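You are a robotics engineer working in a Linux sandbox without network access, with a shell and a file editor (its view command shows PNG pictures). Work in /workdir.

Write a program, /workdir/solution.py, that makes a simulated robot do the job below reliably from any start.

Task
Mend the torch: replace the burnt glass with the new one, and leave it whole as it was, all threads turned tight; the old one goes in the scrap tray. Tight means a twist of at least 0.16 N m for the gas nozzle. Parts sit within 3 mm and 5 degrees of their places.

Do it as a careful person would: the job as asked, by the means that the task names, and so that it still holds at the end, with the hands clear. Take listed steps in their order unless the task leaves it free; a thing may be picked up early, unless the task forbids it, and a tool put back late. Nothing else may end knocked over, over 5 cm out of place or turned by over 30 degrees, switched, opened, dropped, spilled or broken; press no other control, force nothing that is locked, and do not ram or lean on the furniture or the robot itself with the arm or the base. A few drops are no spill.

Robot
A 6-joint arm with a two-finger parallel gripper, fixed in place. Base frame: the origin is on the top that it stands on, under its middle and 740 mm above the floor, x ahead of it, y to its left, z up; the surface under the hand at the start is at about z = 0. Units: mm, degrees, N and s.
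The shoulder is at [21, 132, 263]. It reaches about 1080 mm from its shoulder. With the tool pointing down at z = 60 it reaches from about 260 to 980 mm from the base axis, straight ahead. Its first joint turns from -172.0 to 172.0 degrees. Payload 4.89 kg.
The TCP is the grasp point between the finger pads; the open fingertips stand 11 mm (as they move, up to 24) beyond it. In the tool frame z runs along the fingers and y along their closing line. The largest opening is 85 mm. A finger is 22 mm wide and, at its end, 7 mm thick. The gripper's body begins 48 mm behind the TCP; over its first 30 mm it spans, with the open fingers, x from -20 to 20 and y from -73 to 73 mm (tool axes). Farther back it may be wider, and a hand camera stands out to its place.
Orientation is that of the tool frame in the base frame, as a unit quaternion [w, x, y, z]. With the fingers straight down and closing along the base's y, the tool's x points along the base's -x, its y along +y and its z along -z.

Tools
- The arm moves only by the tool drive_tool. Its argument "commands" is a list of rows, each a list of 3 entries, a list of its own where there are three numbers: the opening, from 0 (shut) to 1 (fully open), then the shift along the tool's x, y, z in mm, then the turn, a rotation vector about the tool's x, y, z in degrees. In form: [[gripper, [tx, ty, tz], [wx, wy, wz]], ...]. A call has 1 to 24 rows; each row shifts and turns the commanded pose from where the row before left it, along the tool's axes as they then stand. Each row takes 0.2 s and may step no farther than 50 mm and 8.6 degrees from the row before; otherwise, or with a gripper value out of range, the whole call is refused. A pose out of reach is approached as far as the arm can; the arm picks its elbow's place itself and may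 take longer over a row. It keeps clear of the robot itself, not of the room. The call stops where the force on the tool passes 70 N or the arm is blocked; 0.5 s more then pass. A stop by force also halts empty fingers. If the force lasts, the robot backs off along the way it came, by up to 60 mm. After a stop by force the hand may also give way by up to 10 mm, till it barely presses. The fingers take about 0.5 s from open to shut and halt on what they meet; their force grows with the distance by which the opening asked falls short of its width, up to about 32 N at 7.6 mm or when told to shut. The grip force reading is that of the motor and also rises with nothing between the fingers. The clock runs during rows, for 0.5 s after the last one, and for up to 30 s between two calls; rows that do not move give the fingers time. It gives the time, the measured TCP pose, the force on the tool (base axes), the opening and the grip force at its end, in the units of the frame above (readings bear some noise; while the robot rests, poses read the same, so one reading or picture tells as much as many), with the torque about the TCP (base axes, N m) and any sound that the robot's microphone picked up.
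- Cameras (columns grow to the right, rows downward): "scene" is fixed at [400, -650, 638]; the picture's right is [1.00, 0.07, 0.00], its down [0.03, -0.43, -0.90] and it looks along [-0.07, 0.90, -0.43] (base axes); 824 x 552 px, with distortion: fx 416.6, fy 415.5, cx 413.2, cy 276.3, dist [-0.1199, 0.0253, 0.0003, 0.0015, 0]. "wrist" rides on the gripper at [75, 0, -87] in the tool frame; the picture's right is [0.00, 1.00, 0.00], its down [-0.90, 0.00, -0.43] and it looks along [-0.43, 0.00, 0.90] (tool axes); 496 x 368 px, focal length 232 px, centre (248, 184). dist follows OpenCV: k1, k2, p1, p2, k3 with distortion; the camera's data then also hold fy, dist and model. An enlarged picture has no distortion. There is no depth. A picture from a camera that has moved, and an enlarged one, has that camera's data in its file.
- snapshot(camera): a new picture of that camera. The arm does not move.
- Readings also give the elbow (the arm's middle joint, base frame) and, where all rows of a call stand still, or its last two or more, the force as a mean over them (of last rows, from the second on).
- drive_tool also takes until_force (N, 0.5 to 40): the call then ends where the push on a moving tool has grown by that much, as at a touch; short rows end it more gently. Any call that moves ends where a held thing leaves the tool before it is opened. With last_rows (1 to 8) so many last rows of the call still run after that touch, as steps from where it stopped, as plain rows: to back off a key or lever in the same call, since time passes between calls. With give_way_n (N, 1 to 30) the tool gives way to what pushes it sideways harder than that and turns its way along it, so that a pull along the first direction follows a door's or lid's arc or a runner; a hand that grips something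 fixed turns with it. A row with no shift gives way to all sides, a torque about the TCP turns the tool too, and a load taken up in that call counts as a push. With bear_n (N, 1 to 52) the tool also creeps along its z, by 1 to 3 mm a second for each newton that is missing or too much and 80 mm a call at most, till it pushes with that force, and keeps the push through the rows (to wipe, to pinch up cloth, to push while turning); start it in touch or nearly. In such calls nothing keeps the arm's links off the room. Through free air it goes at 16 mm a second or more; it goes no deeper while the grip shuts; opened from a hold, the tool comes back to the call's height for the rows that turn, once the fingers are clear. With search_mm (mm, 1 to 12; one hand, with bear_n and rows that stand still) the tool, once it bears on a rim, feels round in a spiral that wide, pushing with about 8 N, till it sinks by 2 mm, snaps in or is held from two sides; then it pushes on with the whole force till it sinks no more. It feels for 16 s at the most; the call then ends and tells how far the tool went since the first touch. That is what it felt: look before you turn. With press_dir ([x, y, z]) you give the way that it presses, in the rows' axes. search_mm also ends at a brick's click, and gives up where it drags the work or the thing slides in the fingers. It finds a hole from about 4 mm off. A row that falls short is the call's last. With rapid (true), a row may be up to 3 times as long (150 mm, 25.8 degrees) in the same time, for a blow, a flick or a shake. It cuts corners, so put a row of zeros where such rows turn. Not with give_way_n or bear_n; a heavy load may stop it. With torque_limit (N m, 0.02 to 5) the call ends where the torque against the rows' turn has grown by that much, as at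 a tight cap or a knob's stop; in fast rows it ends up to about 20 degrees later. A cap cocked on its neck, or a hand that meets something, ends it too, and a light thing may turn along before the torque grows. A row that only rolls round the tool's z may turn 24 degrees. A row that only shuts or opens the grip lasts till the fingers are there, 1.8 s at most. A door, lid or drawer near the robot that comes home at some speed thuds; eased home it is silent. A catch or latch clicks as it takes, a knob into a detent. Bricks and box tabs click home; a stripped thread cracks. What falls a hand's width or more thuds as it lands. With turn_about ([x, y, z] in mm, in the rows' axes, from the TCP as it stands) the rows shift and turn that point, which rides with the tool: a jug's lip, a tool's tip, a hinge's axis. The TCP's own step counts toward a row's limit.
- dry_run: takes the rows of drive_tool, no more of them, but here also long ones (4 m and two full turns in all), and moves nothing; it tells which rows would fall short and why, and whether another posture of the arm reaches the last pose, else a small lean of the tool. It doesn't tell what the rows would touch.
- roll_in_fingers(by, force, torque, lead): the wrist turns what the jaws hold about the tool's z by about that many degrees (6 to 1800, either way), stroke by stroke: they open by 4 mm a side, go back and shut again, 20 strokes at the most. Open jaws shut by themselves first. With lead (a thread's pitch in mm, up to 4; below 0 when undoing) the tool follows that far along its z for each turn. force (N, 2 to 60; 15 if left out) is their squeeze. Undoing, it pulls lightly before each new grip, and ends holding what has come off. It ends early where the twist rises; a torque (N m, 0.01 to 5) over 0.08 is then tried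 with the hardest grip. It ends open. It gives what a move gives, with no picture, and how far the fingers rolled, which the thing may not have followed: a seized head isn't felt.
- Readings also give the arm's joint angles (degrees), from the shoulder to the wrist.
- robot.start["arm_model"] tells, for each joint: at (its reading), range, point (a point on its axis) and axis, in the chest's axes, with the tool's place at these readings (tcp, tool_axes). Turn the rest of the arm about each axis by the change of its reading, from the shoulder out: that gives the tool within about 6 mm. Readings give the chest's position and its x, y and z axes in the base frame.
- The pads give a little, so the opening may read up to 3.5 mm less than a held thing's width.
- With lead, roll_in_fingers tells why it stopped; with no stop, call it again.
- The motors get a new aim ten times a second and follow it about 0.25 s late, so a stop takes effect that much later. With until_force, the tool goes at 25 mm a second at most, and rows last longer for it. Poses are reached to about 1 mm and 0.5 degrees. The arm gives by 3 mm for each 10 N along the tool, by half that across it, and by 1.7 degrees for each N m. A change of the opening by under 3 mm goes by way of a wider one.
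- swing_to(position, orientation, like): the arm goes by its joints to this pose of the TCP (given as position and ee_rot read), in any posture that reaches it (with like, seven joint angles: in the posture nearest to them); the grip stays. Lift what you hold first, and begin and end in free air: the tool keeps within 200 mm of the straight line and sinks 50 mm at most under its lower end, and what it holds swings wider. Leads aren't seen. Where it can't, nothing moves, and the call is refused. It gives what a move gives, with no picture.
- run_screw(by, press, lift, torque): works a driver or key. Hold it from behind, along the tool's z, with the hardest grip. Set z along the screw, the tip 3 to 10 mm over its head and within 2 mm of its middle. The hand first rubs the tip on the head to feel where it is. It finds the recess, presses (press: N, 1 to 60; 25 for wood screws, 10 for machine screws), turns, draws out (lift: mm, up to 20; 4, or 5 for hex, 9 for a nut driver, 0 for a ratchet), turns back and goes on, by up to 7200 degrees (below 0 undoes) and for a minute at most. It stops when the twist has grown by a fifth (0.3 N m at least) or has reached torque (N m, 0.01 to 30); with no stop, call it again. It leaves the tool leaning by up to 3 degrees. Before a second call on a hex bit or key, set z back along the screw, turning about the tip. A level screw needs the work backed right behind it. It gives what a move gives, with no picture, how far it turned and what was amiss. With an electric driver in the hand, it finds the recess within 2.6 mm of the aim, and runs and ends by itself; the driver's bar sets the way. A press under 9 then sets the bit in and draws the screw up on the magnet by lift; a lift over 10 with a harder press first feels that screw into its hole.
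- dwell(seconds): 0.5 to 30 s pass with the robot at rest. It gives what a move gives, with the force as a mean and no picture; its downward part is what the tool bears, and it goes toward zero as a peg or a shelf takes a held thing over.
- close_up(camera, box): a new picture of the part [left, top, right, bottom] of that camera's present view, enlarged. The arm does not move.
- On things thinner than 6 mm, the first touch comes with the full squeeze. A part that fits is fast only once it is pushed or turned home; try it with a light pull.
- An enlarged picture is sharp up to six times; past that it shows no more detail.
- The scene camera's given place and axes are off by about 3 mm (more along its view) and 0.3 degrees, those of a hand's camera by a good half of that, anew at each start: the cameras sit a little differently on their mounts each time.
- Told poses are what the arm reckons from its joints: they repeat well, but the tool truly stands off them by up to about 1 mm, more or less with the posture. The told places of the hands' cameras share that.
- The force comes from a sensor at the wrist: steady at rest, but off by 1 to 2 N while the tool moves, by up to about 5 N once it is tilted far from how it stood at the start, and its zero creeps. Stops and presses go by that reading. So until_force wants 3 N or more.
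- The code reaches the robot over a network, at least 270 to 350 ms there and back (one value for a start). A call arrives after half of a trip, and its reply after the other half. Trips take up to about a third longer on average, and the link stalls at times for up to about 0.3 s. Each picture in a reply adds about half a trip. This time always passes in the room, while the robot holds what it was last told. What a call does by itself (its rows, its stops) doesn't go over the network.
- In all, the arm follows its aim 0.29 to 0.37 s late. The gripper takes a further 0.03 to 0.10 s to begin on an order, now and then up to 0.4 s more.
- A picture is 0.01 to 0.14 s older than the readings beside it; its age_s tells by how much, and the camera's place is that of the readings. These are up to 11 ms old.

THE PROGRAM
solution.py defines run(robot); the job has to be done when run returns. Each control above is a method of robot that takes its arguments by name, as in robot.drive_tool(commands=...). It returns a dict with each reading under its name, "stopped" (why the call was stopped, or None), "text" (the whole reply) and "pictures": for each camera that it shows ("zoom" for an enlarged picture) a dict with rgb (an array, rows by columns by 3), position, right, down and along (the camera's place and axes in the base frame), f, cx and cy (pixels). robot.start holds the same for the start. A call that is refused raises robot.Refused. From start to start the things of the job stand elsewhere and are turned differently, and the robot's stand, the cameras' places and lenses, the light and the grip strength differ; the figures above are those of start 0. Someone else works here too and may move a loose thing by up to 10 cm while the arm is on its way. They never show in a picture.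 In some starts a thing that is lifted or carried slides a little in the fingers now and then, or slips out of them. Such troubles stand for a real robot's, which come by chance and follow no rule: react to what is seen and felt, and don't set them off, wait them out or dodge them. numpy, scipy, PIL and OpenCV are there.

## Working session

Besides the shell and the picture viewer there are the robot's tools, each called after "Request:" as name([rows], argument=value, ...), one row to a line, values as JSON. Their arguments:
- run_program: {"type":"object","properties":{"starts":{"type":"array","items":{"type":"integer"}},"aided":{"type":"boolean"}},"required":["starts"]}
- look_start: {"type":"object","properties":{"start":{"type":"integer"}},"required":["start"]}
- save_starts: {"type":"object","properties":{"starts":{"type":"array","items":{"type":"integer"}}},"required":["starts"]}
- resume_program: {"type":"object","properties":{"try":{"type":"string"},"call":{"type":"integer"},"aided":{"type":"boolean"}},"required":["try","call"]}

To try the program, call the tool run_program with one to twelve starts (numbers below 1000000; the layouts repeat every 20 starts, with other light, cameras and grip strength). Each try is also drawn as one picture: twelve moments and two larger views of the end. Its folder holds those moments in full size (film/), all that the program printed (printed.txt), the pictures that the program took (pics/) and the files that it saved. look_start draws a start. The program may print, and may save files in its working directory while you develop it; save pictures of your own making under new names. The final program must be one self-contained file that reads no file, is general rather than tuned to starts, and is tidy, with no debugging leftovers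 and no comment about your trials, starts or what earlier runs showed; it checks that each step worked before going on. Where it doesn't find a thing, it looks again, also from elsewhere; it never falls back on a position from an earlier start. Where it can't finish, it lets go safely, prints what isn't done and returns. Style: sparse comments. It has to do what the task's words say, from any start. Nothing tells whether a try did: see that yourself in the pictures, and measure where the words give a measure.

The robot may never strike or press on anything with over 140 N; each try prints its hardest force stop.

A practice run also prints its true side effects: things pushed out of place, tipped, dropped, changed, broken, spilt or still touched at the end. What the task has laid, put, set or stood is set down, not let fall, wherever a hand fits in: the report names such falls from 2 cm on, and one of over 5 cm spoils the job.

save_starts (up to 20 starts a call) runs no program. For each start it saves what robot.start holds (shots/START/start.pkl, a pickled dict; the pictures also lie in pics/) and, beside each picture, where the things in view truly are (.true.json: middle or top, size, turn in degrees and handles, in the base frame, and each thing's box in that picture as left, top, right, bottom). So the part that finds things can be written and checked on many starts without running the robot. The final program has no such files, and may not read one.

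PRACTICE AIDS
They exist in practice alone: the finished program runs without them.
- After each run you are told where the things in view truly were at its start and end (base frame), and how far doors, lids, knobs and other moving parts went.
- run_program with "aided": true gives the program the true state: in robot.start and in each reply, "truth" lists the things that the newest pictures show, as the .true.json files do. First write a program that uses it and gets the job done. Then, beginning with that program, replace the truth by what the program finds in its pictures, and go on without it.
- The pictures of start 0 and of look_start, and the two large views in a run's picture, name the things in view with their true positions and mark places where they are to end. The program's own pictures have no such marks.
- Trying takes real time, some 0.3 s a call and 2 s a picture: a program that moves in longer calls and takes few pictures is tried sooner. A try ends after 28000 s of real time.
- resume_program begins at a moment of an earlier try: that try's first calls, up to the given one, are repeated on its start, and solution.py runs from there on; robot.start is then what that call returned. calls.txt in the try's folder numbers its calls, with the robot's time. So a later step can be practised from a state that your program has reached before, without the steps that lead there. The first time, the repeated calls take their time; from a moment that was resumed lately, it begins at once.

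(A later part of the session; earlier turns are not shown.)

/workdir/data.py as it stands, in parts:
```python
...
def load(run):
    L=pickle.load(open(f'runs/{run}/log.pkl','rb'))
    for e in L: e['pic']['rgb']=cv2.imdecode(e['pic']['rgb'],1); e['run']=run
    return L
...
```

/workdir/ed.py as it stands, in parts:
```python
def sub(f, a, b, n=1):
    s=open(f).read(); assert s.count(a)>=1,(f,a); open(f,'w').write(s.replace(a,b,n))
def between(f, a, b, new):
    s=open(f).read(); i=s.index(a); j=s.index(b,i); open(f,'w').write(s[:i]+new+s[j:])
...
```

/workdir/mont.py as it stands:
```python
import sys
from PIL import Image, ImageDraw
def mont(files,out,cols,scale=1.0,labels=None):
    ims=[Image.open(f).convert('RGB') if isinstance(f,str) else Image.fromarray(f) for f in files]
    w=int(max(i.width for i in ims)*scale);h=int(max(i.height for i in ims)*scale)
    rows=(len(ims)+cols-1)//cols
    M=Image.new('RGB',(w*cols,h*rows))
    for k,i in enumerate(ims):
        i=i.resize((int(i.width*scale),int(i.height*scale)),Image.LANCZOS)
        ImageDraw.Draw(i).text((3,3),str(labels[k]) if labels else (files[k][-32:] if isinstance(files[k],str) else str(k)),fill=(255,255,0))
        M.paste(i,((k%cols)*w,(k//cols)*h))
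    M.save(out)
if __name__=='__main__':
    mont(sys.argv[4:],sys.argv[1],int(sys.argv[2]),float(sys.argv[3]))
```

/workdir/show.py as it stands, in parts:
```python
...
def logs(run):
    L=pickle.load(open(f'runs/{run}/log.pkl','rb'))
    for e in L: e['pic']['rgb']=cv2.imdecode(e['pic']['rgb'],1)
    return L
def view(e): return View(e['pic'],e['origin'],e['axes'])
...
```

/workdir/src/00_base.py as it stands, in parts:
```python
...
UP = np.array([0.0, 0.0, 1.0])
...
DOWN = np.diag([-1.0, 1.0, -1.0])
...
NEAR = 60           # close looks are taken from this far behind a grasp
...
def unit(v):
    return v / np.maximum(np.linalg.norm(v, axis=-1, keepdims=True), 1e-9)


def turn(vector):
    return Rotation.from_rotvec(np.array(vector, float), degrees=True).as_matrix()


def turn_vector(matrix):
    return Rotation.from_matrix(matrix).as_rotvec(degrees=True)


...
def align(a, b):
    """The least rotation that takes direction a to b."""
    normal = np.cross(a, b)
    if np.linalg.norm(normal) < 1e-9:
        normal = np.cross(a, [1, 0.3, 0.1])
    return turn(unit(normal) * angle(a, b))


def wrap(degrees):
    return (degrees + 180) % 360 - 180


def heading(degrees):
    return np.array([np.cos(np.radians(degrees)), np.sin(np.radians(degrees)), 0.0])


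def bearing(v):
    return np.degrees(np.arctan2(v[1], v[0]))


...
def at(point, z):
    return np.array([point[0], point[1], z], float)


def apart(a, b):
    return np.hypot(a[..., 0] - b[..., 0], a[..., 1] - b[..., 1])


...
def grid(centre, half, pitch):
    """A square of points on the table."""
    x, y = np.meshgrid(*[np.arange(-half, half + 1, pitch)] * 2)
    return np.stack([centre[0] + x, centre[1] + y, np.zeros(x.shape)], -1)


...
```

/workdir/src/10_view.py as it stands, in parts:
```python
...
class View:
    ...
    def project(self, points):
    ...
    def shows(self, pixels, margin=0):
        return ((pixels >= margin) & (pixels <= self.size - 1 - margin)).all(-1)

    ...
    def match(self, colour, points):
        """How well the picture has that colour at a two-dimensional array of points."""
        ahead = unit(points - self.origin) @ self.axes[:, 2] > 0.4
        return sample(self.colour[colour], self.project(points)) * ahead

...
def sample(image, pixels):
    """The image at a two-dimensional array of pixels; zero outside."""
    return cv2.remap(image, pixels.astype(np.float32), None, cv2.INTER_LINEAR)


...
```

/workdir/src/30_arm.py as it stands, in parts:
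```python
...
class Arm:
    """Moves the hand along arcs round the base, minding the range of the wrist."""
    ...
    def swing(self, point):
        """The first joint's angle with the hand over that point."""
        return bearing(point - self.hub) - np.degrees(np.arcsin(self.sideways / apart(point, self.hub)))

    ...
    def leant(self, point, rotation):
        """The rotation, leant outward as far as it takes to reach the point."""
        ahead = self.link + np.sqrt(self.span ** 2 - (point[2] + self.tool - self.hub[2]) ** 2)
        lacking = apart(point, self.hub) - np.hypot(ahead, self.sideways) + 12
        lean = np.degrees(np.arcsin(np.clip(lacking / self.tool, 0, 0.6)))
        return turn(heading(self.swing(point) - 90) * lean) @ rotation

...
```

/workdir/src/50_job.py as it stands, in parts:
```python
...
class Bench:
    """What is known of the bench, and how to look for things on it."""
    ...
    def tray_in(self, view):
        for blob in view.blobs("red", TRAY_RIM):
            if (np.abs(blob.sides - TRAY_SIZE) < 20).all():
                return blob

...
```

```bash
cd /workdir && cat src/30_arm.py src/40_eyes.py devtail.py drop.py; cat t19.py; cat lg.sh st.sh show.py
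```

```text
# ---------------------------------------------------------------- the arm

def hand_shape(part):
    """Points on the outside of the hand, in the tool's axes, as it takes that part."""
    opening = 85 * part.opening
    points = [(x, side * (width / 2 + y), np.interp(width, (30, 49, 64, 85), (23.5, 21, 17, 11)))
              for width in (opening, 2 * part.radius) for x in (-11, 0, 11) for side in (-1, 1) for y in (0, 8)]
    for back in (0, 15, 30, 48):
        half_x, half_y = np.interp(back, (10, 48), (11, 20)), np.interp(back, (10, 48), (opening / 2 + 9, 73))
        points += [(x, y, -back) for x in (-half_x, 0, half_x)
                   for y in np.linspace(-half_y, half_y, 9 if back == 48 else 2)]
    points += [45 * heading(a) - UP * back for a in range(0, 360, 45) for back in (90, 170, 250)]
    points += [(x, y, -72) for x in (55, 70, 85, 100) for y in (-40, -20, 0, 20, 40)]
    return np.array(points)


def righting(axis):
    """For a part with this axis in the tool's frame, how far the tool is to lean as it puts it
    down: so that it comes to stand, or at least to lie if it was upside down."""
    lean = pitch(axis) * (abs(axis[1]) < 0.5)
    return np.clip(lean, -35, 60) if -45 < lean < 97 else lean - 90 if 120 < lean < 155 else 0


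class Arm:
    """Moves the hand along arcs round the base, minding the range of the wrist."""

    def __init__(self, robot):
        self.robot, self.state, self.opening = robot, robot.start, 1.0
        model = robot.start["arm_model"]
        joints, tcp = np.array(model["point"]), np.array(model["tcp"])
        self.hub = joints[0] + robot.start["chest position"]
        self.sideways = (tcp - joints[0]) @ model["axis"][1]
        self.span = np.linalg.norm(joints[3] - joints[0]) + np.linalg.norm(joints[4] - joints[3])
        self.link, self.tool = apart(joints[5], joints[6]), joints[5, 2] - tcp[2]
        self.aim = self.upright(self.position, self.wrist)
        self.part = self.grasp = None       # what is held, and its pose in the tool's axes
        self.width = None                   # the opening at which it is held
        self.doubt = 0.0                    # how much lower it may hang than is known

    @property
    def position(self):
        return np.array(self.state["position"], float)

    @property
    def rotation(self):
        return Rotation.from_quat(np.roll(self.state["ee_rot"], -1)).as_matrix()

    @property
    def wrist(self):
        return self.state["joint angles"][-1]

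    @property
    def holding(self):
        return self.opening == 0 and self.state["gripper_width"] > 12

    @property
    def held_pose(self):
        return Pose(self.position + self.rotation @ self.grasp.foot, self.rotation @ self.grasp.axis)

    def hold(self, part, pose):
        self.part, self.width, self.doubt = part, self.state["gripper_width"], 0.0
        self.grasp = Pose(self.rotation.T @ (pose.foot - self.position), self.rotation.T @ pose.axis)

    def lose_track(self):
        self.width = self.state["gripper_width"] if self.holding else None
        self.doubt = 0.7 * self.part.height

    def swing(self, point):
        """The first joint's angle with the hand over that point."""
        return bearing(point - self.hub) - np.degrees(np.arcsin(self.sideways / apart(point, self.hub)))

    def upright(self, point, wrist=0.0):
        return turn(UP * (self.swing(point) - wrist)) @ DOWN

    def wrist_for(self, point, rotation):
        return wrap(self.swing(point) - bearing(-rotation[:, 0]))

    def leant(self, point, rotation):
        """The rotation, leant outward as far as it takes to reach the point."""
        ahead = self.link + np.sqrt(self.span ** 2 - (point[2] + self.tool - self.hub[2]) ** 2)
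        lacking = apart(point, self.hub) - np.hypot(ahead, self.sideways) + 12
        lean = np.degrees(np.arcsin(np.clip(lacking / self.tool, 0, 0.6)))
        return turn(heading(self.swing(point) - 90) * lean) @ rotation

    def reaches(self, point, margin=0):
        reach = apart(point, self.hub)
        return (reach > REACH[0] + margin) & (reach < REACH[1] - margin)

    def nearest(self, point, reach):
        """The nearest point within that span of distances from the hub."""
        return at(self.hub + np.clip(apart(point, self.hub), *reach) * heading(bearing(point - self.hub)), point[2])

    def rows(self, steps):
        return [[self.opening, np.asarray(shift, float).tolist(), np.asarray(spin, float).tolist()]
                for shift, spin in steps]

    def drive(self, steps, **options):
        """Run (shift, turn) steps in the tool's axes; true if the call was stopped."""
        self.state = self.robot.drive_tool(commands=self.rows(steps), **options)
        if self.width and abs(self.state["gripper_width"] - self.width) > 4:
            self.lose_track()
            raise Mishap(f"the {self.part.name} slipped {'in' if self.holding else 'out of'} the fingers")
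        return bool(self.state["stopped"])

    def grip(self, opening):
        if opening != self.opening:
            self.opening, self.width = opening, None
            self.drive([(ZERO, ZERO)] * 2)

    def plan(self, target, rotation, step, spin=8):
        ends = []
        for point, frame in ((self.position, self.rotation), (target, rotation)):
            tilt = align(-UP, frame[:, 2])
            ends.append(np.r_[apart(point, self.hub), bearing(point - self.hub), point[2],
                              turn_vector(tilt.T @ frame @ DOWN)[2], turn_vector(tilt)])
        change = ends[1] - ends[0]
        wrist = self.wrist + self.swing(target) - self.swing(self.position) - wrap(change[3])
        change[3] = wrap(change[3]) + 360 * np.sign(wrist) * (abs(wrist) > 180)
        arc = np.radians(change[1]) * max(ends[0][0], ends[1][0])
        count = int(max(np.linalg.norm([change[0], arc, change[2]]) / step,
                        (abs(change[3]) + np.linalg.norm(change[4:])) / spin)) + 1
        poses = [(at(self.hub + q[0] * heading(q[1]), q[2]), turn(q[4:]) @ turn(UP * q[3]) @ DOWN)
                 for q in np.linspace(ends[0], ends[0] + change, count + 1)]
        return [(a.T @ (q - p), turn_vector(a.T @ b)) for (p, a), (q, b) in zip(poses, poses[1:])]

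    def can_approach(self, target, rotation):
        rotation = self.leant(target, rotation)
        steps = self.plan(target - NEAR * rotation[:, 2], rotation, 400, 60) + [(UP * (NEAR + 3), ZERO)]
        return "fall short" not in self.robot.dry_run(commands=self.rows(steps))["text"]

    def move(self, target, rotation=None, guard=None, step=45, roughly=False):
        """Go to a pose, or roughly: as far as the arm can. With a guard (N) it ends at a touch,
        and then returns true."""
        if rotation is not None:
            self.aim = rotation
        for _ in range(6):
            steps = self.plan(target, self.leant(target, self.aim), min(step, 30) if self.holding else step)
            if guard:
                if self.drive(steps[:24], until_force=guard):
                    return True
            elif self.drive((steps + [(ZERO, ZERO)])[:24]):
                raise Mishap("the hand met something")
            if len(steps) <= 24 and (roughly or np.linalg.norm(self.position - target) < 5):
                return False
        raise Mishap("the hand can't get there")

    def rise(self, z, guard=None):
        return self.position[2] < z - 5 and self.move(at(self.position, z), guard=guard, roughly=True)

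    def travel(self, target, rotation, height):
        """Up to a clear height, across, and down again."""
        height = max(height, target[2])
        if apart(self.position, target) > 15 or angle(self.rotation[:, 0], rotation[:, 0]) > 15:
            self.rise(height)
            self.move(at(target, height), rotation, roughly=True)
        if np.linalg.norm(self.position - target) > 3 or rotation is not self.aim:
            self.move(target, rotation, roughly=True)

    def settle(self, target, rotation, within, point=ZERO):
        """Bring a point of the tool over the target, coming in from one side against the play."""
        self.aim = rotation
        back = rotation.T @ (6 * UP + 2.5 * heading(self.swing(target) + 90))
        for _ in range(4):
            if np.linalg.norm((target - self.position - self.rotation @ point) * [1, 1, 0.3]) < within:
                break
            miss = self.rotation.T @ (target - self.position - rotation @ point)
            self.drive([(miss + back, turn_vector(self.rotation.T @ rotation)), (ZERO, ZERO),
                        (-back / 2, ZERO), (-back / 2, ZERO), (ZERO, ZERO)])

    def roll(self, wrist, step=22.0, lead=0.0, **options):
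        """Turn the wrist to that angle, following a thread's lead; true if it was stopped."""
        change = wrist - self.wrist
        count = int(abs(change) / step) + 1
        steps = [(UP * lead * change / count / 360, UP * change / count)] * count
        stopped = any(self.drive(steps[i:i + 24], **options) for i in range(0, count, 24))
        self.aim = align(self.rotation[:, 2], -UP) @ self.rotation
        return stopped


# ---------------------------------------------------------------- the cameras

class Eyes:
    """Takes pictures. The hand camera's place follows from the TCP and its mount."""

    def __init__(self, arm):
        self.arm, self.robot = arm, arm.robot
        self.lens = picture = arm.state["pictures"]["wrist"]
        self.offset = camera_axes(picture).T @ (picture["position"] - arm.position)
        self.mount = arm.rotation.T @ camera_axes(picture)
        self.twist = np.eye(3)

    def view(self, reply, name):
        picture = reply["pictures"][name]
        axes = camera_axes(picture) @ self.twist
        return View(picture, self.arm.position + axes @ self.offset, axes)

    def scene(self):
        picture = self.robot.snapshot(camera="scene")["pictures"]["scene"]
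        return View(picture, picture["position"], camera_axes(picture))

    def wide(self):
        return self.view(self.robot.snapshot(camera="wrist"), "wrist")

    def close(self, point, radius):
        """An enlarged picture of so many mm round a point."""
        local = (self.arm.rotation @ self.mount).T @ (point - self.arm.position) - self.offset
        scale = self.lens["f"] / max(local[2], 40)
        size = np.array(self.lens["rgb"].shape[1::-1])
        half = size * np.clip(radius * scale / size[1], 1 / 12, 1 / 2)
        centre = np.clip(local[:2] * scale + [self.lens["cx"], self.lens["cy"]], half, size - half)
        box = np.r_[centre - half, centre + half].round().astype(int).tolist()
        return self.view(self.robot.close_up(camera="wrist", box=box), "zoom")

    def measure(self, part, pose, spread=3.0, lean=10.0, either_way=False):
        """The part's pose from a close picture, or None if it isn't about there."""
        self.last = view = self.close(part.middle(pose), 1.6 * part.radius + 2 * spread)
        fit = part.best_fit(view, [pose], spread, lean)
        if either_way:
            flipped = part.best_fit(view, [part.posed(part.middle(pose), -pose.axis)], spread, lean)
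            if merit(flipped) > merit(fit) + (0.2 if view.end_on(flipped.pose) else 0.04):
                fit = flipped
        return fit.pose if is_good(fit) else None

    def calibrate(self, sightings, z):
        """Correct the mount so that (view, point) sightings of one point, at about that
        height, agree. Returns the point."""
        def misses(x):
            out = [x[:3] / 2.5, x[3:6] / 0.25, [(x[8] - z) / 0.7]]
            for view, point in sightings:
                seen = view.axes.T @ (point - view.origin)
                tcp = view.origin - view.axes @ self.offset
                due = (view.axes @ turn(x[3:6])).T @ (x[6:] - tcp) - self.offset - x[:3]
                out += [(due[:2] / due[2] - seen[:2] / seen[2]) * seen[2] / 0.2,
                        [(due[2] - seen[2]) * (250 / seen[2]) ** 2]]
            return np.concatenate(out)

        x = least_squares(misses, np.r_[np.zeros(6), sightings[-1][1]], loss="soft_l1").x
        self.offset, self.twist = self.offset + x[:3], self.twist @ turn(x[3:6])
        return x[6:]




# ---- dev logging
import pickle as _pk, time as _t, traceback as _tb
np.set_printoptions(precision=2, suppress=True, linewidth=220)
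_LOG, _F = [], []
def _w(*a):
    if not _F: _F.append(open('log.txt', 'w', buffering=1))
    print(*a, file=_F[0])
class _Robot:
    def __init__(s, r): s.r = r; s.start = r.start; s.Refused = r.Refused; s.n = 0; s.truth = {}; s.note(r.start)
    def note(s, r):
        for t in r.get('truth', []): s.truth[t['name']] = t
    def __getattr__(s, name):
        f = getattr(s.r, name)
        def call(**k):
            import sys
            st = [x.name for x in _tb.extract_stack()[:-1] if x.name not in ('run', '_run', '<lambda>', 'drive', 'g', '<module>', '<genexpr>', '_dropping')][-4:]
            r = f(**k); s.n += 1; s.note(r)
            o = {a: b for a, b in k.items() if a != 'commands'}
            ex = {a: b for a, b in r.items() if a not in ('stopped','text','time','position','ee_rot','wrist_force','wrist_torque','gripper_width','grip_force','joint angles','elbow','chest position','chest axes','truth','pictures','mean force','stops so far') and 'joints allow' not in a}
            if name == 'dry_run': _w(s.n, 'dry', r['text'][:90])
            elif name in ('snapshot', 'close_up'):
                _w(s.n, r.get('time'), name, k.get('camera'), '/'.join(st))
            else:
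                _w(s.n, r.get('time'), '/'.join(st), len(k.get('commands', [])), o or '', r.get('position'), 'j7', r.get('joint angles', [0])[-1], 'F', r.get('wrist_force'), 'Tz', r.get('wrist_torque', [0])[-1], 'w', r.get('gripper_width'), str(ex)[:200] if ex else '', ('STOP ' + r['stopped'][:70]) if r.get('stopped') else '')
            return r
        return call
_vi = View.__init__
def _init(s, picture, origin, axes):
    _vi(s, picture, origin, axes); s.picture = picture; s.k = len(_LOG)
    pic = dict(picture); pic['rgb'] = cv2.imencode('.png', pic['rgb'])[1]
    _LOG.append(dict(pic=pic, origin=s.origin, axes=axes, fits=[], n=_R[0].n, truth=dict(_R[0].truth), tag='/'.join([x.name for x in _tb.extract_stack()[:-3]][-3:])))
View.__init__ = _init
_bf = Part.best_fit
def _best(s, view, *a, **k):
    f = _bf(s, view, *a, **k); _LOG[view.k]['fits'].append((s.name, tuple(f.pose), f.edges, f.area))
    t = _R[0].truth.get(s.name)
    _w('    fit', view.k, s.name, s.middle(f.pose), 'lean %.1f e %.2f a %.2f' % (angle(f.pose.axis, UP), f.edges, f.area), (t['centre'], t['tilt']) if t else '')
    return f
Part.best_fit = _best
_cal = Eyes.calibrate
def _c(s, *a):
    o = s.offset; p = _cal(s, *a); _w('    calib', p, s.offset - o, turn_vector(s.twist)); return p
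Eyes.calibrate = _c
_R = []
_run = run
def run(robot):
    _R.append(_Robot(robot)); t0 = _t.time()
    try: _run(_R[0])
    except Exception: print(_tb.format_exc()[-900:])
    finally:
        _pk.dump(_LOG, open('log.pkl', 'wb')); print('calls', _R[0].n, 'pics', len(_LOG), 'real %.0f' % (_t.time() - t0))

# ---- practice only: open the fingers while carrying, to exercise the recovery
_drive = Arm.drive
_S = {}
def _dropping(s, steps, **o):
    if not _S:
        rng = np.random.default_rng(int(s.robot.start['pictures']['wrist']['rgb'].astype(np.int64).sum()))
        _S.update(rng=rng, left={BURNT_GLASS: int(rng.random() < 0.5)})
        for p in (GAS_RING, NEW_GLASS, NOZZLE): _S['left'][p] = int(rng.random() < (0.35 if p is NOZZLE else 0.75))
    rng = _S['rng']
    level = abs(sum((s.rotation @ a)[2] for a, b in steps)) < 8
    far = sum(np.linalg.norm(a) for a, b in steps) > 60
    if s.width and not o and level and far and _S['left'].get(s.part) and (s.part is NEW_GLASS or rng.random() < 0.6):
        _S['left'][s.part] -= 1
        n = len(steps)
        i = int(rng.integers(0, n - 1))
        rows = s.rows(steps)[:i + 3][:19]
        rows += s.rows([(ZERO, ZERO)] * 5)
        for r in rows[i:i + 3]: r[0] = s.part.opening
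        print('FORCED', s.part.name)
        s.state = s.robot.drive_tool(commands=rows)
        steps = [(ZERO, ZERO)]
    return _drive(s, steps, **o)
Arm.drive = _dropping
from show import *
import glob
from PIL import Image
class R: pass
ims=[]
for run in sys.argv[1:]:
    L=logs(run); n=int(run.split('start')[1])
    st=pickle.load(open(f'shots/{n%20}/start.pkl','rb')); r=R(); r.start=st
    arm=Arm(r); b=Bench(arm,None)
    b.overviews=[view(e) for e in L if e['tag'].endswith('survey') or 'survey/wide' in e['tag']][:4]
    if len(b.overviews)<4: b.overviews=[view(e) for e in L[:14] if e['pic']['f']<240 and 'dist' not in e['pic']][1:5]
    T=L[20]['truth']; b.neck=at(L[5]['truth']['gas nozzle']['centre'],0)
    b.lengthwise=max(map(heading,range(0,360,2)),key=b.torch_match)
    b.tray=next(t for t in (b.tray_in(view(e)) for e in L if 'find_tray' in e['tag']) if t)
    T=L[27]['truth']; b.known={p:p.resting(np.array(T[p.name]['centre']),UP) for p in (NOZZLE,GAS_RING)}
    arm.state=dict(st); arm.state['position']=at(b.neck,127)
    p=b.beside_tray(BURNT_GLASS)
    g=grid((b.neck+b.tray.centre)/2,400,3)
    im=np.median([np.where(v.shows(v.project(g))[...,None],sample(v.rgb,v.project(g)),np.nan) for v in b.overviews[:1]],0)
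    ims_=[np.where((v.shows(v.project(g))&(v.colour['table'].shape[0]>0))[...,None],sample(v.rgb,v.project(g)),0) for v in b.overviews]
    im=np.max(ims_,0).astype(np.uint8).copy()
    px=lambda q:tuple(((q[:2]-g[0,0,:2])/3).round().astype(int).tolist())
    cv2.line(im,px(b.neck),px(p),(0,255,0),1); cv2.line(im,px(p),px(b.tray.centre),(255,255,0),2)
    for q in b.known.values(): cv2.circle(im,px(q.foot),7,(255,0,255),1)
    ims.append(im[::-1]); print(run,p[:2].round(),round(float(b.tray.depth(np.linspace(b.neck,p,20)).max())))
while len(ims)%5: ims.append(ims[0]*0)
Image.fromarray(np.vstack([np.hstack(ims[i:i+5]) for i in range(0,len(ims),5)])).save('v/a.png')
#!/bin/sh
# compact log
grep -v 'snapshot\|close_up' runs/$1/log.txt | sed "s/_run_code\///; s/{'until_force': /{uf /; s/STOP the force on the tool changed by as much.*/TOUCH/" | cut -c1-${2:-190}
#!/bin/sh
# summary of a batch
for d in runs/$1_start*; do echo "$(basename $d): $(tr '\n' '|' < $d/printed.txt | cut -c1-${2:-330})"; done
import sys,pickle,glob
exec(''.join(open(f).read() for f in sorted(glob.glob('/workdir/src/*.py'))))
from mont import mont
PARTS={p.name:p for p in(NEW_GLASS,BURNT_GLASS,GAS_RING,NOZZLE)}
def logs(run):
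    L=pickle.load(open(f'runs/{run}/log.pkl','rb'))
    for e in L: e['pic']['rgb']=cv2.imdecode(e['pic']['rgb'],1)
    return L
def view(e): return View(e['pic'],e['origin'],e['axes'])
def draw(e,fits=None):
    v=view(e);im=e['pic']['rgb'].copy()
    for name,pose,ed,ar in (e['fits'] if fits is None else fits)[-1:]:
        P,n,t,seen,_=PARTS[name].edges(v,Pose(*pose),2)
        for q,s in zip(v.project(P),seen): cv2.circle(im,tuple(q.round().astype(int).tolist()),1,(0,255,0) if s else (255,0,255),-1)
    return cv2.resize(im,(496,368)) if im.shape[1]!=496 else im
if __name__=='__main__':
    L=logs(sys.argv[1]);ks=[k for a in sys.argv[3:] for k in (range(len(L))[slice(*[int(x) if x else None for x in a.split(':')])] if ':' in a else [int(a)%len(L)])]
    sc=float(sys.argv[2])
    mont([draw(L[k]) for k in ks],'v/a.png',int(1500/496/sc),sc,['%d %s %s'%(k,L[k]['tag'][-22:],' '.join('%.2f'%x for x in L[k]['fits'][-1][2:]) if L[k]['fits'] else '') for k in ks])
```

```bash
cd /workdir && ./st.sh 029 500; ls runs/029_start74 | head; ./lg.sh 029_start79 170 | tail -45
```

```text
029_start54: FORCED burnt glass|While putting the burnt glass in the scrap tray: the burnt glass slipped out of the fingers.|The torch is mended.|calls 241 pics 60 real 596|
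029_start61: FORCED gas nozzle|While taking off the gas nozzle: the gas nozzle slipped out of the fingers.|While taking off the gas nozzle: the gas nozzle slipped out of the fingers.|While taking off the gas nozzle: the gas nozzle slipped out of the fingers.|FORCED burnt glass|While putting the burnt glass in the scrap tray: the burnt glass slipped out of the fingers.|FORCED new glass|While fitting the new glass: the new glass slipped out of the fingers.|While fitting the new glass: the new glass slipped out
029_start64: FORCED brass gas ring|While taking off the gas ring: the brass gas ring slipped out of the fingers.|The torch is mended.|calls 229 pics 60 real 619|
029_start66: FORCED new glass|While fitting the new glass: the new glass slipped out of the fingers.|FORCED brass gas ring|While fitting the gas ring: the brass gas ring slipped out of the fingers.|The torch is mended.|calls 321 pics 85 real 783|
029_start67: FORCED gas nozzle|While taking off the gas nozzle: the gas nozzle slipped out of the fingers.|While taking off the gas ring: the brass gas ring slipped out of the fingers.|The torch is mended.|calls 310 pics 77 real 775|
029_start68: While fitting the new glass: the new glass isn't between the fingers.|While fitting the new glass: the new glass slipped out of the fingers.|FORCED new glass|While fitting the new glass: the new glass slipped out of the fingers.|The torch is mended.|calls 349 pics 87 real 842|
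029_start69: FORCED gas nozzle|While taking off the gas nozzle: the gas nozzle slipped out of the fingers.|FORCED new glass|While fitting the new glass: the new glass slipped out of the fingers.|The torch is mended.|calls 258 pics 66 real 678|
029_start70: FORCED brass gas ring|While taking off the gas ring: the brass gas ring slipped out of the fingers.|Gave up taking off the gas ring: the brass gas ring is nowhere to be seen.|Not done: taking off the gas ring; putting the burnt glass in the scrap tray; fitting the new glass; fitting the gas ring; screwing the gas nozzle tight.|calls 162 pics 84 real 559|
029_start72: While taking off the gas nozzle: the gas nozzle slipped in the fingers.|FORCED burnt glass|While putting the burnt glass in the scrap tray: the burnt glass slipped out of the fingers.|The torch is mended.|calls 249 pics 65 real 651|
029_start74: FORCED burnt glass|While putting the burnt glass in the scrap tray: the burnt glass slipped out of the fingers.|While fitting the new glass: the new glass slipped out of the fingers.|FORCED new glass|While fitting the new glass: the new glass slipped out of the fingers.|FORCED brass gas ring|While fitting the gas ring: the brass gas ring slipped out of the fingers.|Gave up fitting the gas ring: the brass gas ring doesn't stay upright.|Not done: fitting the gas ring; screwing the gas nozzle tight
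029_start79: FORCED brass gas ring|While taking off the gas ring: the brass gas ring slipped out of the fingers.|While taking off the gas ring: a finger met something beside the brass gas ring.|While taking off the gas ring: the hand met something.|While taking off the gas ring: the hand met something.|Gave up taking off the gas ring: the brass gas ring is nowhere to be seen.|Not done: taking off the gas ring; putting the burnt glass in the scrap tray; fitting the new glass; fitting the gas ring; screwing th
029_start80: The torch is mended.|calls 208 pics 55 real 592|
calls.txt
film
film.png
log.pkl
log.txt
pics
printed.txt
solution.py
400 806.1 close_in/inspect/travel/move 24  [226.6, -515.6, 217.6] j7 137.7 F [0.2, -0.7, 0.3] Tz 0.04 w 47.1  
401 808.0 close_in/inspect/travel/move 5  [222.4, -520.5, 199.6] j7 160.9 F [0.0, -0.6, 0.5] Tz 0.01 w 47.1  
402 809.8 close_in/inspect/travel/move 4  [222.6, -521.8, 76.2] j7 160.9 F [0.2, -1.1, 0.6] Tz 0.04 w 47.1  
    fit 230 brass gas ring [ 245.27 -476.19   18.46] lean 86.0 e 0.00 a 0.00 ([1649.0, 185.0, -725.0], 90)
    fit 230 brass gas ring [ 245.27 -476.19   18.46] lean 94.0 e 0.00 a 0.00 ([1649.0, 185.0, -725.0], 90)
404 812.8 find/look_from/rise/move 7  [222.4, -521.2, 320.4] j7 160.6 F [0.4, -0.9, -0.1] Tz 0.05 w 47.1  
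405 818.6 take/find/look_from/move 24  [242.1, -482.3, 319.6] j7 22.9 F [-0.3, -0.9, -0.4] Tz -0.04 w 47.1  
406 820.6 take/find/look_from/move 5  [245.4, -476.3, 320.5] j7 0.1 F [-0.5, -0.6, -0.6] Tz -0.02 w 47.1  
    fit 232 brass gas ring [ 246.7  -476.24   19.33] lean 85.8 e 0.50 a 0.98 ([1649.0, 185.0, -725.0], 90)
    fit 233 brass gas ring [ 245.8  -442.53   12.82] lean 94.7 e 0.53 a 0.87 ([1649.0, 185.0, -725.0], 90)
    fit 234 brass gas ring [ 247.01 -696.95   14.73] lean 106.7 e 0.28 a 0.16 ([1649.0, 185.0, -725.0], 90)
    fit 235 brass gas ring [ -10.02 -343.73   19.82] lean 119.2 e 0.42 a 0.44 ([1649.0, 185.0, -725.0], 90)
    fit 236 brass gas ring [  -9.95 -343.92   20.  ] lean 119.0 e 0.44 a 0.44 ([1649.0, 185.0, -725.0], 90)
413 dry every row is in reach
414 836.4 close_in/inspect/travel/move 24  [228.3, -514.9, 216.6] j7 137.9 F [0.1, -0.3, 0.4] Tz 0.0 w 47.1  
415 838.4 close_in/inspect/travel/move 5  [223.9, -520.9, 200.5] j7 160.2 F [0.6, -0.2, 1.3] Tz 0.03 w 47.1  
416 840.2 close_in/inspect/travel/move 4  [224.3, -521.9, 76.5] j7 160.6 F [0.6, -0.4, 0.6] Tz 0.04 w 47.1  
    fit 237 brass gas ring [ 246.7  -476.24   19.33] lean 85.8 e 0.00 a 0.00 ([1649.0, 185.0, -725.0], 90)
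    fit 237 brass gas ring [ 246.7  -476.24   19.33] lean 94.2 e 0.00 a 0.00 ([1649.0, 185.0, -725.0], 90)
418 843.1 find/look_from/rise/move 7  [224.1, -521.1, 320.3] j7 160.6 F [0.5, -0.6, 0.4] Tz 0.01 w 47.1  
419 848.9 take/find/look_from/move 24  [413.7, -668.6, 320.5] j7 28.1 F [-0.5, -0.1, 0.1] Tz -0.02 w 47.1  
420 851.3 take/find/look_from/move 7  [459.6, -693.5, 320.0] j7 0.1 F [-0.3, -0.5, -0.1] Tz -0.03 w 47.1  
    fit 239 brass gas ring [ 270.34 -642.95   10.95] lean 105.6 e 0.56 a 0.35 ([1649.0, 185.0, -725.0], 90)
    fit 240 brass gas ring [ 199.86 -636.31   27.58] lean 72.0 e 0.27 a 0.18 ([1649.0, 185.0, -725.0], 90)
    fit 241 brass gas ring [ 188.86 -632.6    12.47] lean 101.6 e 0.33 a 0.20 ([1649.0, 185.0, -725.0], 90)
425 880.8 take/find/look_from/move 13 {uf 10} [-79.2, -788.9, 319.3] j7 -0.2 F [-0.3, -1.1, -0.2] Tz -0.03 w 47.1  
427 912.0 take/find/look_from/move 20 {uf 10} [427.4, -308.0, 319.5] j7 0.0 F [-0.6, -0.9, -0.5] Tz -0.03 w 47.1  
    fit 244 brass gas ring [ 229.43 -460.41    0.42] lean 171.6 e 0.18 a 0.79 ([1649.0, 185.0, -725.0], 90)
    fit 245 brass gas ring [ 235.21 -498.05    5.67] lean 67.3 e 0.36 a 0.97 ([1649.0, 185.0, -725.0], 90)
431 919.2 take/find/look_from/move 8  [234.9, -498.1, 320.2] j7 0.3 F [-0.2, -0.4, 0.4] Tz -0.03 w 47.1  
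    fit 247 brass gas ring [ 243.57 -477.5    21.7 ] lean 178.9 e 0.19 a 0.69 ([1649.0, 185.0, -725.0], 90)
    fit 248 brass gas ring [ 244.42 -439.33   13.95] lean 93.8 e 0.78 a 0.78 ([1649.0, 185.0, -725.0], 90)
435 925.0 take/find/look_from/move 3  [244.7, -439.1, 319.6] j7 -0.4 F [-0.3, -0.8, -0.7] Tz -0.02 w 47.1  
    fit 250 brass gas ring [ 244.3  -443.28   17.24] lean 99.5 e 0.61 a 0.92 ([1649.0, 185.0, -725.0], 90)
    fit 251 brass gas ring [ 245.54 -482.01   10.74] lean 81.3 e 0.53 a 0.99 ([1649.0, 185.0, -725.0], 90)
    fit 252 brass gas ring [ -15.78 -362.83   12.79] lean 90.3 e 0.33 a 0.23 ([1649.0, 185.0, -725.0], 90)
    fit 253 brass gas ring [ -11.76 -347.47   17.85] lean 63.6 e 0.32 a 0.31 ([1649.0, 185.0, -725.0], 90)
    fit 254 brass gas ring [ -46.84 -499.06   15.66] lean 109.8 e 0.26 a 0.34 ([1649.0, 185.0, -725.0], 90)
442 dry every row is in reach
443 937.4 close_in/inspect/travel/move 7  [243.7, -399.6, 200.3] j7 8.0 F [-0.9, -0.9, 0.2] Tz 0.06 w 47.1  
444 939.3 close_in/inspect/travel/move 4  [244.2, -399.4, 77.8] j7 8.2 F [-1.2, -0.8, -0.2] Tz 0.08 w 47.1  
    fit 255 brass gas ring [ 242.1  -432.16   25.76] lean 102.1 e 0.09 a 0.44 ([1649.0, 185.0, -725.0], 90)
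    fit 255 brass gas ring [ 242.17 -434.92   23.95] lean 78.6 e 0.08 a 0.57 ([1649.0, 185.0, -725.0], 90)
446 942.2 withdraw/free_hand/rise/move 4  [245.1, -398.7, 200.8] j7 8.3 F [-0.9, -1.2, -0.7] Tz 0.05 w 47.1  
447 943.9 mend/withdraw/rise/move 4  [245.3, -398.6, 320.5] j7 8.7 F [-0.9, -0.9, -0.4] Tz 0.03 w 47.1  
```

```bash
cd /workdir && cat > t23.py <<'EOF'
from show import *
from PIL import Image
class R: pass
def bench(run):
    L=logs(run); n=int(run.split('start')[1])
    st=pickle.load(open(f'shots/{n%20}/start.pkl','rb')); r=R(); r.start=st
    arm=Arm(r); b=Bench(arm,None)
    b.overviews=[view(e) for e in L if 'survey/wide' in e['tag']][:4]
    if len(b.overviews)<4: b.overviews=[view(e) for e in L[:14] if e['pic']['f']<240 and 'dist' not in e['pic']][1:5]
    b.neck=at(L[5]['truth']['gas nozzle']['centre'],0)
    b.lengthwise=max(map(heading,range(0,360,2)),key=b.torch_match)
    b.tray=next(t for t in (b.tray_in(view(e)) for e in L if 'find_tray' in e['tag']) if t)
    return b,L
def ortho(b,half=800,pitch=4,centre=None):
    g=grid(b.neck if centre is None else centre,half,pitch)
    ims=[];w=[]
    for v in b.overviews:
        p=v.project(g); ok=v.shows(p)&(unit(g-v.origin)@v.axes[:,2]>0.4)
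        ims.append(sample(v.rgb,p)); w.append(ok*(0.01+v.match('table',g)))
    w=np.array(w); i=w.argmax(0)
    im=np.take_along_axis(np.array(ims),i[None,...,None],0)[0]*(w.max(0)>0)[...,None]
    return g,im.astype(np.uint8).copy()
if __name__=='__main__':
    ims=[]
    for run in sys.argv[1:]:
        b,L=bench(run); g,im=ortho(b)
        ims.append(im[::-1])
    while len(ims)%3: ims.append(ims[0]*0)
    Image.fromarray(np.vstack([np.hstack(ims[i:i+3]) for i in range(0,len(ims),3)])).save('v/a.png')
EOF
python3 t23.py 029_start79 029_start74 029_start70 029_start61 029_start66 029_start68
```

```text
(no output)
```

View /workdir/v/a.png

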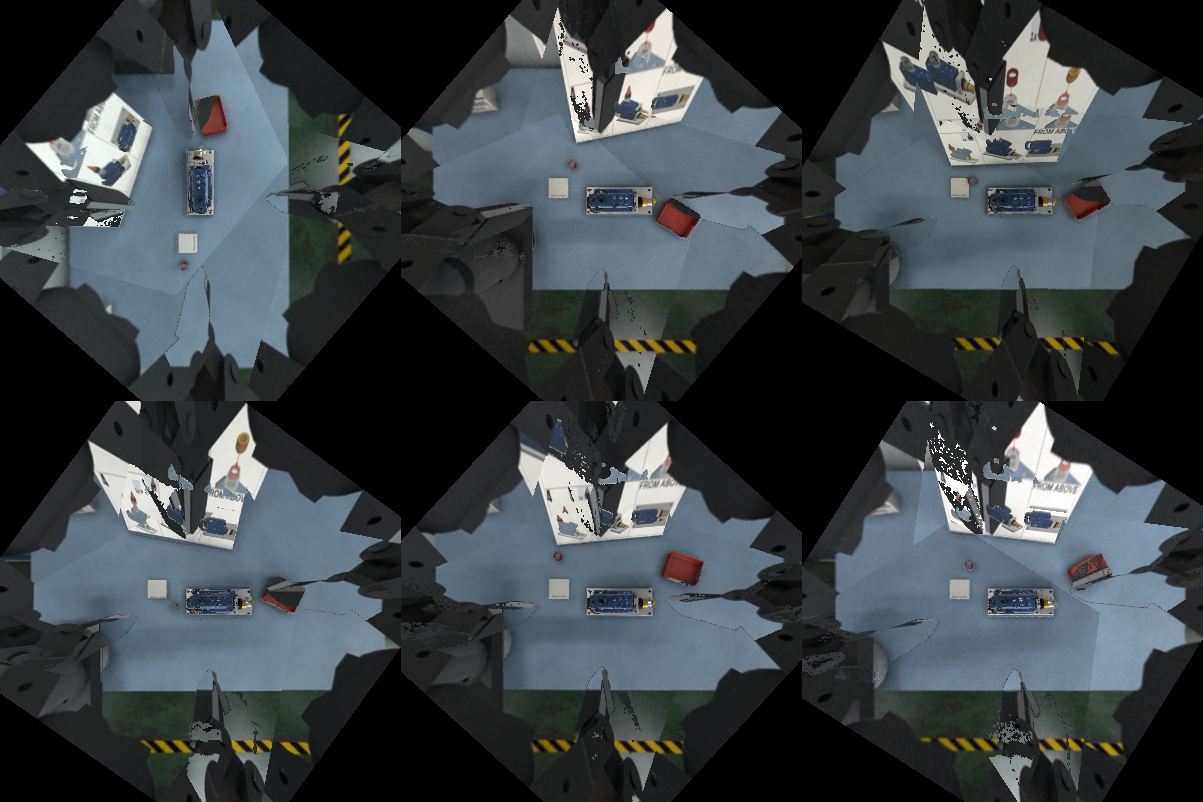

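```bash
cd /workdir && ./lg.sh 029_start74 200 | grep -n 'right/\|right ' | tail -32 | cut -c1-190
```

```text
381:402 762.4 right/park/set_down/move 10 {uf 4} [423.9, 11.1, 25.6] j7 30.5 F [0.7, -0.8, 2.0] Tz 0.0 w 29.2 {'stopped in row 8': "the force on the tool changed by as much as was asked; the
383:404 765.5 right/park/set_down/move 3  [424.5, 11.4, 86.2] j7 30.1 F [0.8, -1.1, -0.3] Tz 0.0 w 47.2  
424:449 846.3 right/carry/travel/move 14  [521.0, 324.5, 152.5] j7 29.8 F [0.8, -1.0, -0.8] Tz -0.01 w 29.5  
425:450 849.0 fit_in/take/right/move 9  [521.0, 324.9, 153.0] j7 11.2 F [1.7, -4.1, -2.0] Tz -0.49 w 29.5  
426:451 851.0 take/right/set_down/move 5  [529.7, 323.1, 55.6] j7 11.2 F [1.4, -3.9, -1.7] Tz -0.47 w 29.5  
427:452 853.0 take/right/set_down/move 1 {uf 5} [530.7, 323.5, 37.3] j7 10.8 F [2.6, -2.5, -5.2] Tz -0.36 w 29.5 {'stopped in row 1': "the force on the tool changed by as much as was asked; 
429:454 855.7 right/set_down/rise/move 5  [530.9, 324.2, 151.3] j7 11.2 F [1.6, -3.8, -2.2] Tz -0.48 w 29.5  
430:455 858.4 fit_in/take/right/move 9  [530.9, 324.3, 151.3] j7 29.6 F [1.2, -1.0, -0.5] Tz -0.02 w 29.5  
434:459 867.6 right/park/set_down/move 4  [423.7, 11.8, 64.0] j7 30.6 F [1.0, -0.6, 0.0] Tz 0.0 w 29.5  
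435:460 869.7 right/park/set_down/move 1 {uf 5} [422.8, 12.3, 37.0] j7 30.2 F [1.3, -1.2, -0.2] Tz 0.0 w 29.5  
436:461 872.1 right/park/set_down/move 10 {uf 4} [423.3, 12.0, 28.7] j7 30.1 F [1.6, -1.5, 0.1] Tz -0.01 w 29.5 {'stopped in row 8': "the force on the tool changed by as much as was asked; t
438:463 875.1 right/park/set_down/move 3  [422.6, 12.2, 88.9] j7 30.1 F [0.6, -1.2, -0.5] Tz -0.02 w 47.5  
462:489 918.5 right/carry/travel/move 15  [521.0, 324.1, 152.5] j7 29.8 F [0.5, -1.6, -0.8] Tz 0.0 w 29.5  
463:490 921.3 fit_in/take/right/move 9  [522.0, 324.2, 152.4] j7 11.4 F [1.6, -4.2, -1.9] Tz -0.49 w 29.5  
464:491 923.2 take/right/set_down/move 5  [527.7, 323.4, 56.2] j7 11.3 F [1.8, -3.7, -1.8] Tz -0.44 w 29.5  
465:492 925.0 take/right/set_down/move 1 {uf 5} [528.5, 323.6, 37.2] j7 10.9 F [0.7, -4.9, 0.0] Tz -0.55 w 29.5  
466:493 926.5 take/right/set_down/move 15 {uf 4} [529.6, 324.0, 34.6] j7 10.8 F [2.4, -3.8, -2.1] Tz -0.46 w 29.5 {'stopped in row 4': "the force on the tool changed by as much as was asked;
468:495 929.2 right/set_down/rise/move 5  [528.8, 324.4, 150.1] j7 11.2 F [1.5, -4.0, -2.6] Tz -0.48 w 29.5  
469:496 931.9 fit_in/take/right/move 9  [528.6, 324.1, 150.2] j7 29.6 F [0.6, -1.3, -0.9] Tz 0.0 w 29.5  
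473:500 940.9 right/park/set_down/move 4  [423.6, 11.9, 62.7] j7 30.1 F [0.9, -1.1, -0.6] Tz 0.0 w 29.5  
474:501 942.9 right/park/set_down/move 1 {uf 5} [422.8, 11.8, 35.6] j7 30.1 F [0.6, -0.9, -0.5] Tz 0.01 w 29.5  
475:502 945.5 right/park/set_down/move 10 {uf 4} [422.7, 12.1, 26.6] j7 30.6 F [1.3, -0.7, -0.2] Tz 0.0 w 29.5 {'stopped in row 9': "the force on the tool changed by as much as was asked; th
477:504 948.5 right/park/set_down/move 3  [423.3, 11.7, 87.2] j7 29.8 F [1.1, -1.1, -0.4] Tz -0.01 w 47.5  
545:580 1084.1 right/carry/travel/move 14  [520.0, 325.5, 151.5] j7 30.1 F [1.1, -0.9, -0.7] Tz -0.01 w 28.8  
546:581 1086.9 fit_in/take/right/move 9  [520.4, 325.4, 151.6] j7 11.1 F [1.7, -3.5, -1.7] Tz -0.43 w 28.8  
547:582 1088.8 take/right/set_down/move 5  [529.7, 322.7, 55.0] j7 10.9 F [1.7, -4.1, -1.4] Tz -0.48 w 28.8  
548:583 1090.6 take/right/set_down/move 1 {uf 5} [530.6, 323.4, 35.9] j7 11.0 F [1.6, -3.8, -1.4] Tz -0.45 w 28.8  
549:584 1092.8 take/right/set_down/move 15 {uf 4} [530.6, 323.3, 30.0] j7 11.2 F [-0.4, -4.8, 0.3] Tz -0.58 w 28.8 {'stopped in row 7': "the force on the tool changed by as much as was asked
550:585 1094.3 right/set_down/let_go/grip 2  [530.1, 324.0, 29.8] j7 11.3 F [1.2, -4.0, -1.1] Tz -0.5 w 46.8  
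551:586 1095.8 take/right/set_down/move 3  [581.5, 316.0, 60.1] j7 10.6 F [1.1, -4.5, -1.4] Tz -0.57 w 46.8  
552:587 1097.3 take/right/rise/move 3  [581.8, 316.4, 150.6] j7 10.3 F [0.9, -3.7, -1.0] Tz -0.48 w 46.8  
553:588 1100.1 fit_in/take/right/move 9  [581.6, 316.6, 149.6] j7 27.1 F [0.8, -1.0, 0.2] Tz -0.02 w 46.8  
```

```bash
cd /workdir && cp -r src src_bak_029 && cat ed.py && cat > e1.py <<'EOF'
from ed import *
between(A,'    def plan(self','    def can_approach','''    def path(self, target, rotation, step, spin=8):
        """The (point, rotation) poses on the way to that one."""
        ends = []
        for point, frame in ((self.position, self.rotation), (target, rotation)):
            tilt = align(-UP, frame[:, 2])
            ends.append(np.r_[apart(point, self.hub), bearing(point - self.hub), point[2],
                              turn_vector(tilt.T @ frame @ DOWN)[2], turn_vector(tilt)])
        change = ends[1] - ends[0]
        wrist = self.wrist + self.swing(target) - self.swing(self.position) - wrap(change[3])
        change[3] = wrap(change[3]) + 360 * np.sign(wrist) * (abs(wrist) > 180)
        arc = np.radians(change[1]) * max(ends[0][0], ends[1][0])
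        count = int(max(np.linalg.norm([change[0], arc, change[2]]) / step,
                        (abs(change[3]) + np.linalg.norm(change[4:])) / spin)) + 1
        return [(at(self.hub + q[0] * heading(q[1]), q[2]), turn(q[4:]) @ turn(UP * q[3]) @ DOWN)
                for q in np.linspace(ends[0], ends[0] + change, count + 1)]

    def plan(self, target, rotation, step, spin=8):
        poses = self.path(target, self.leant(target, rotation), step, spin)
        return [(a.T @ (q - p), turn_vector(a.T @ b)) for (p, a), (q, b) in zip(poses, poses[1:])]

''')
sub(A,'''        rotation = self.leant(target, rotation)
        steps = self.plan(target - NEAR''','''        rotation = self.leant(target, rotation)
        steps = self.plan(target - NEAR''')
EOF
echo
```

```text
def sub(f, a, b, n=1):
    s=open(f).read(); assert s.count(a)>=1,(f,a); open(f,'w').write(s.replace(a,b,n))
def between(f, a, b, new):
    s=open(f).read(); i=s.index(a); j=s.index(b,i); open(f,'w').write(s[:i]+new+s[j:])
B,V,P,S,A,Y,J=['src/%s.py'%n for n in ('00_base','10_view','20_parts','25_shapes','30_arm','40_eyes','50_job')]
```

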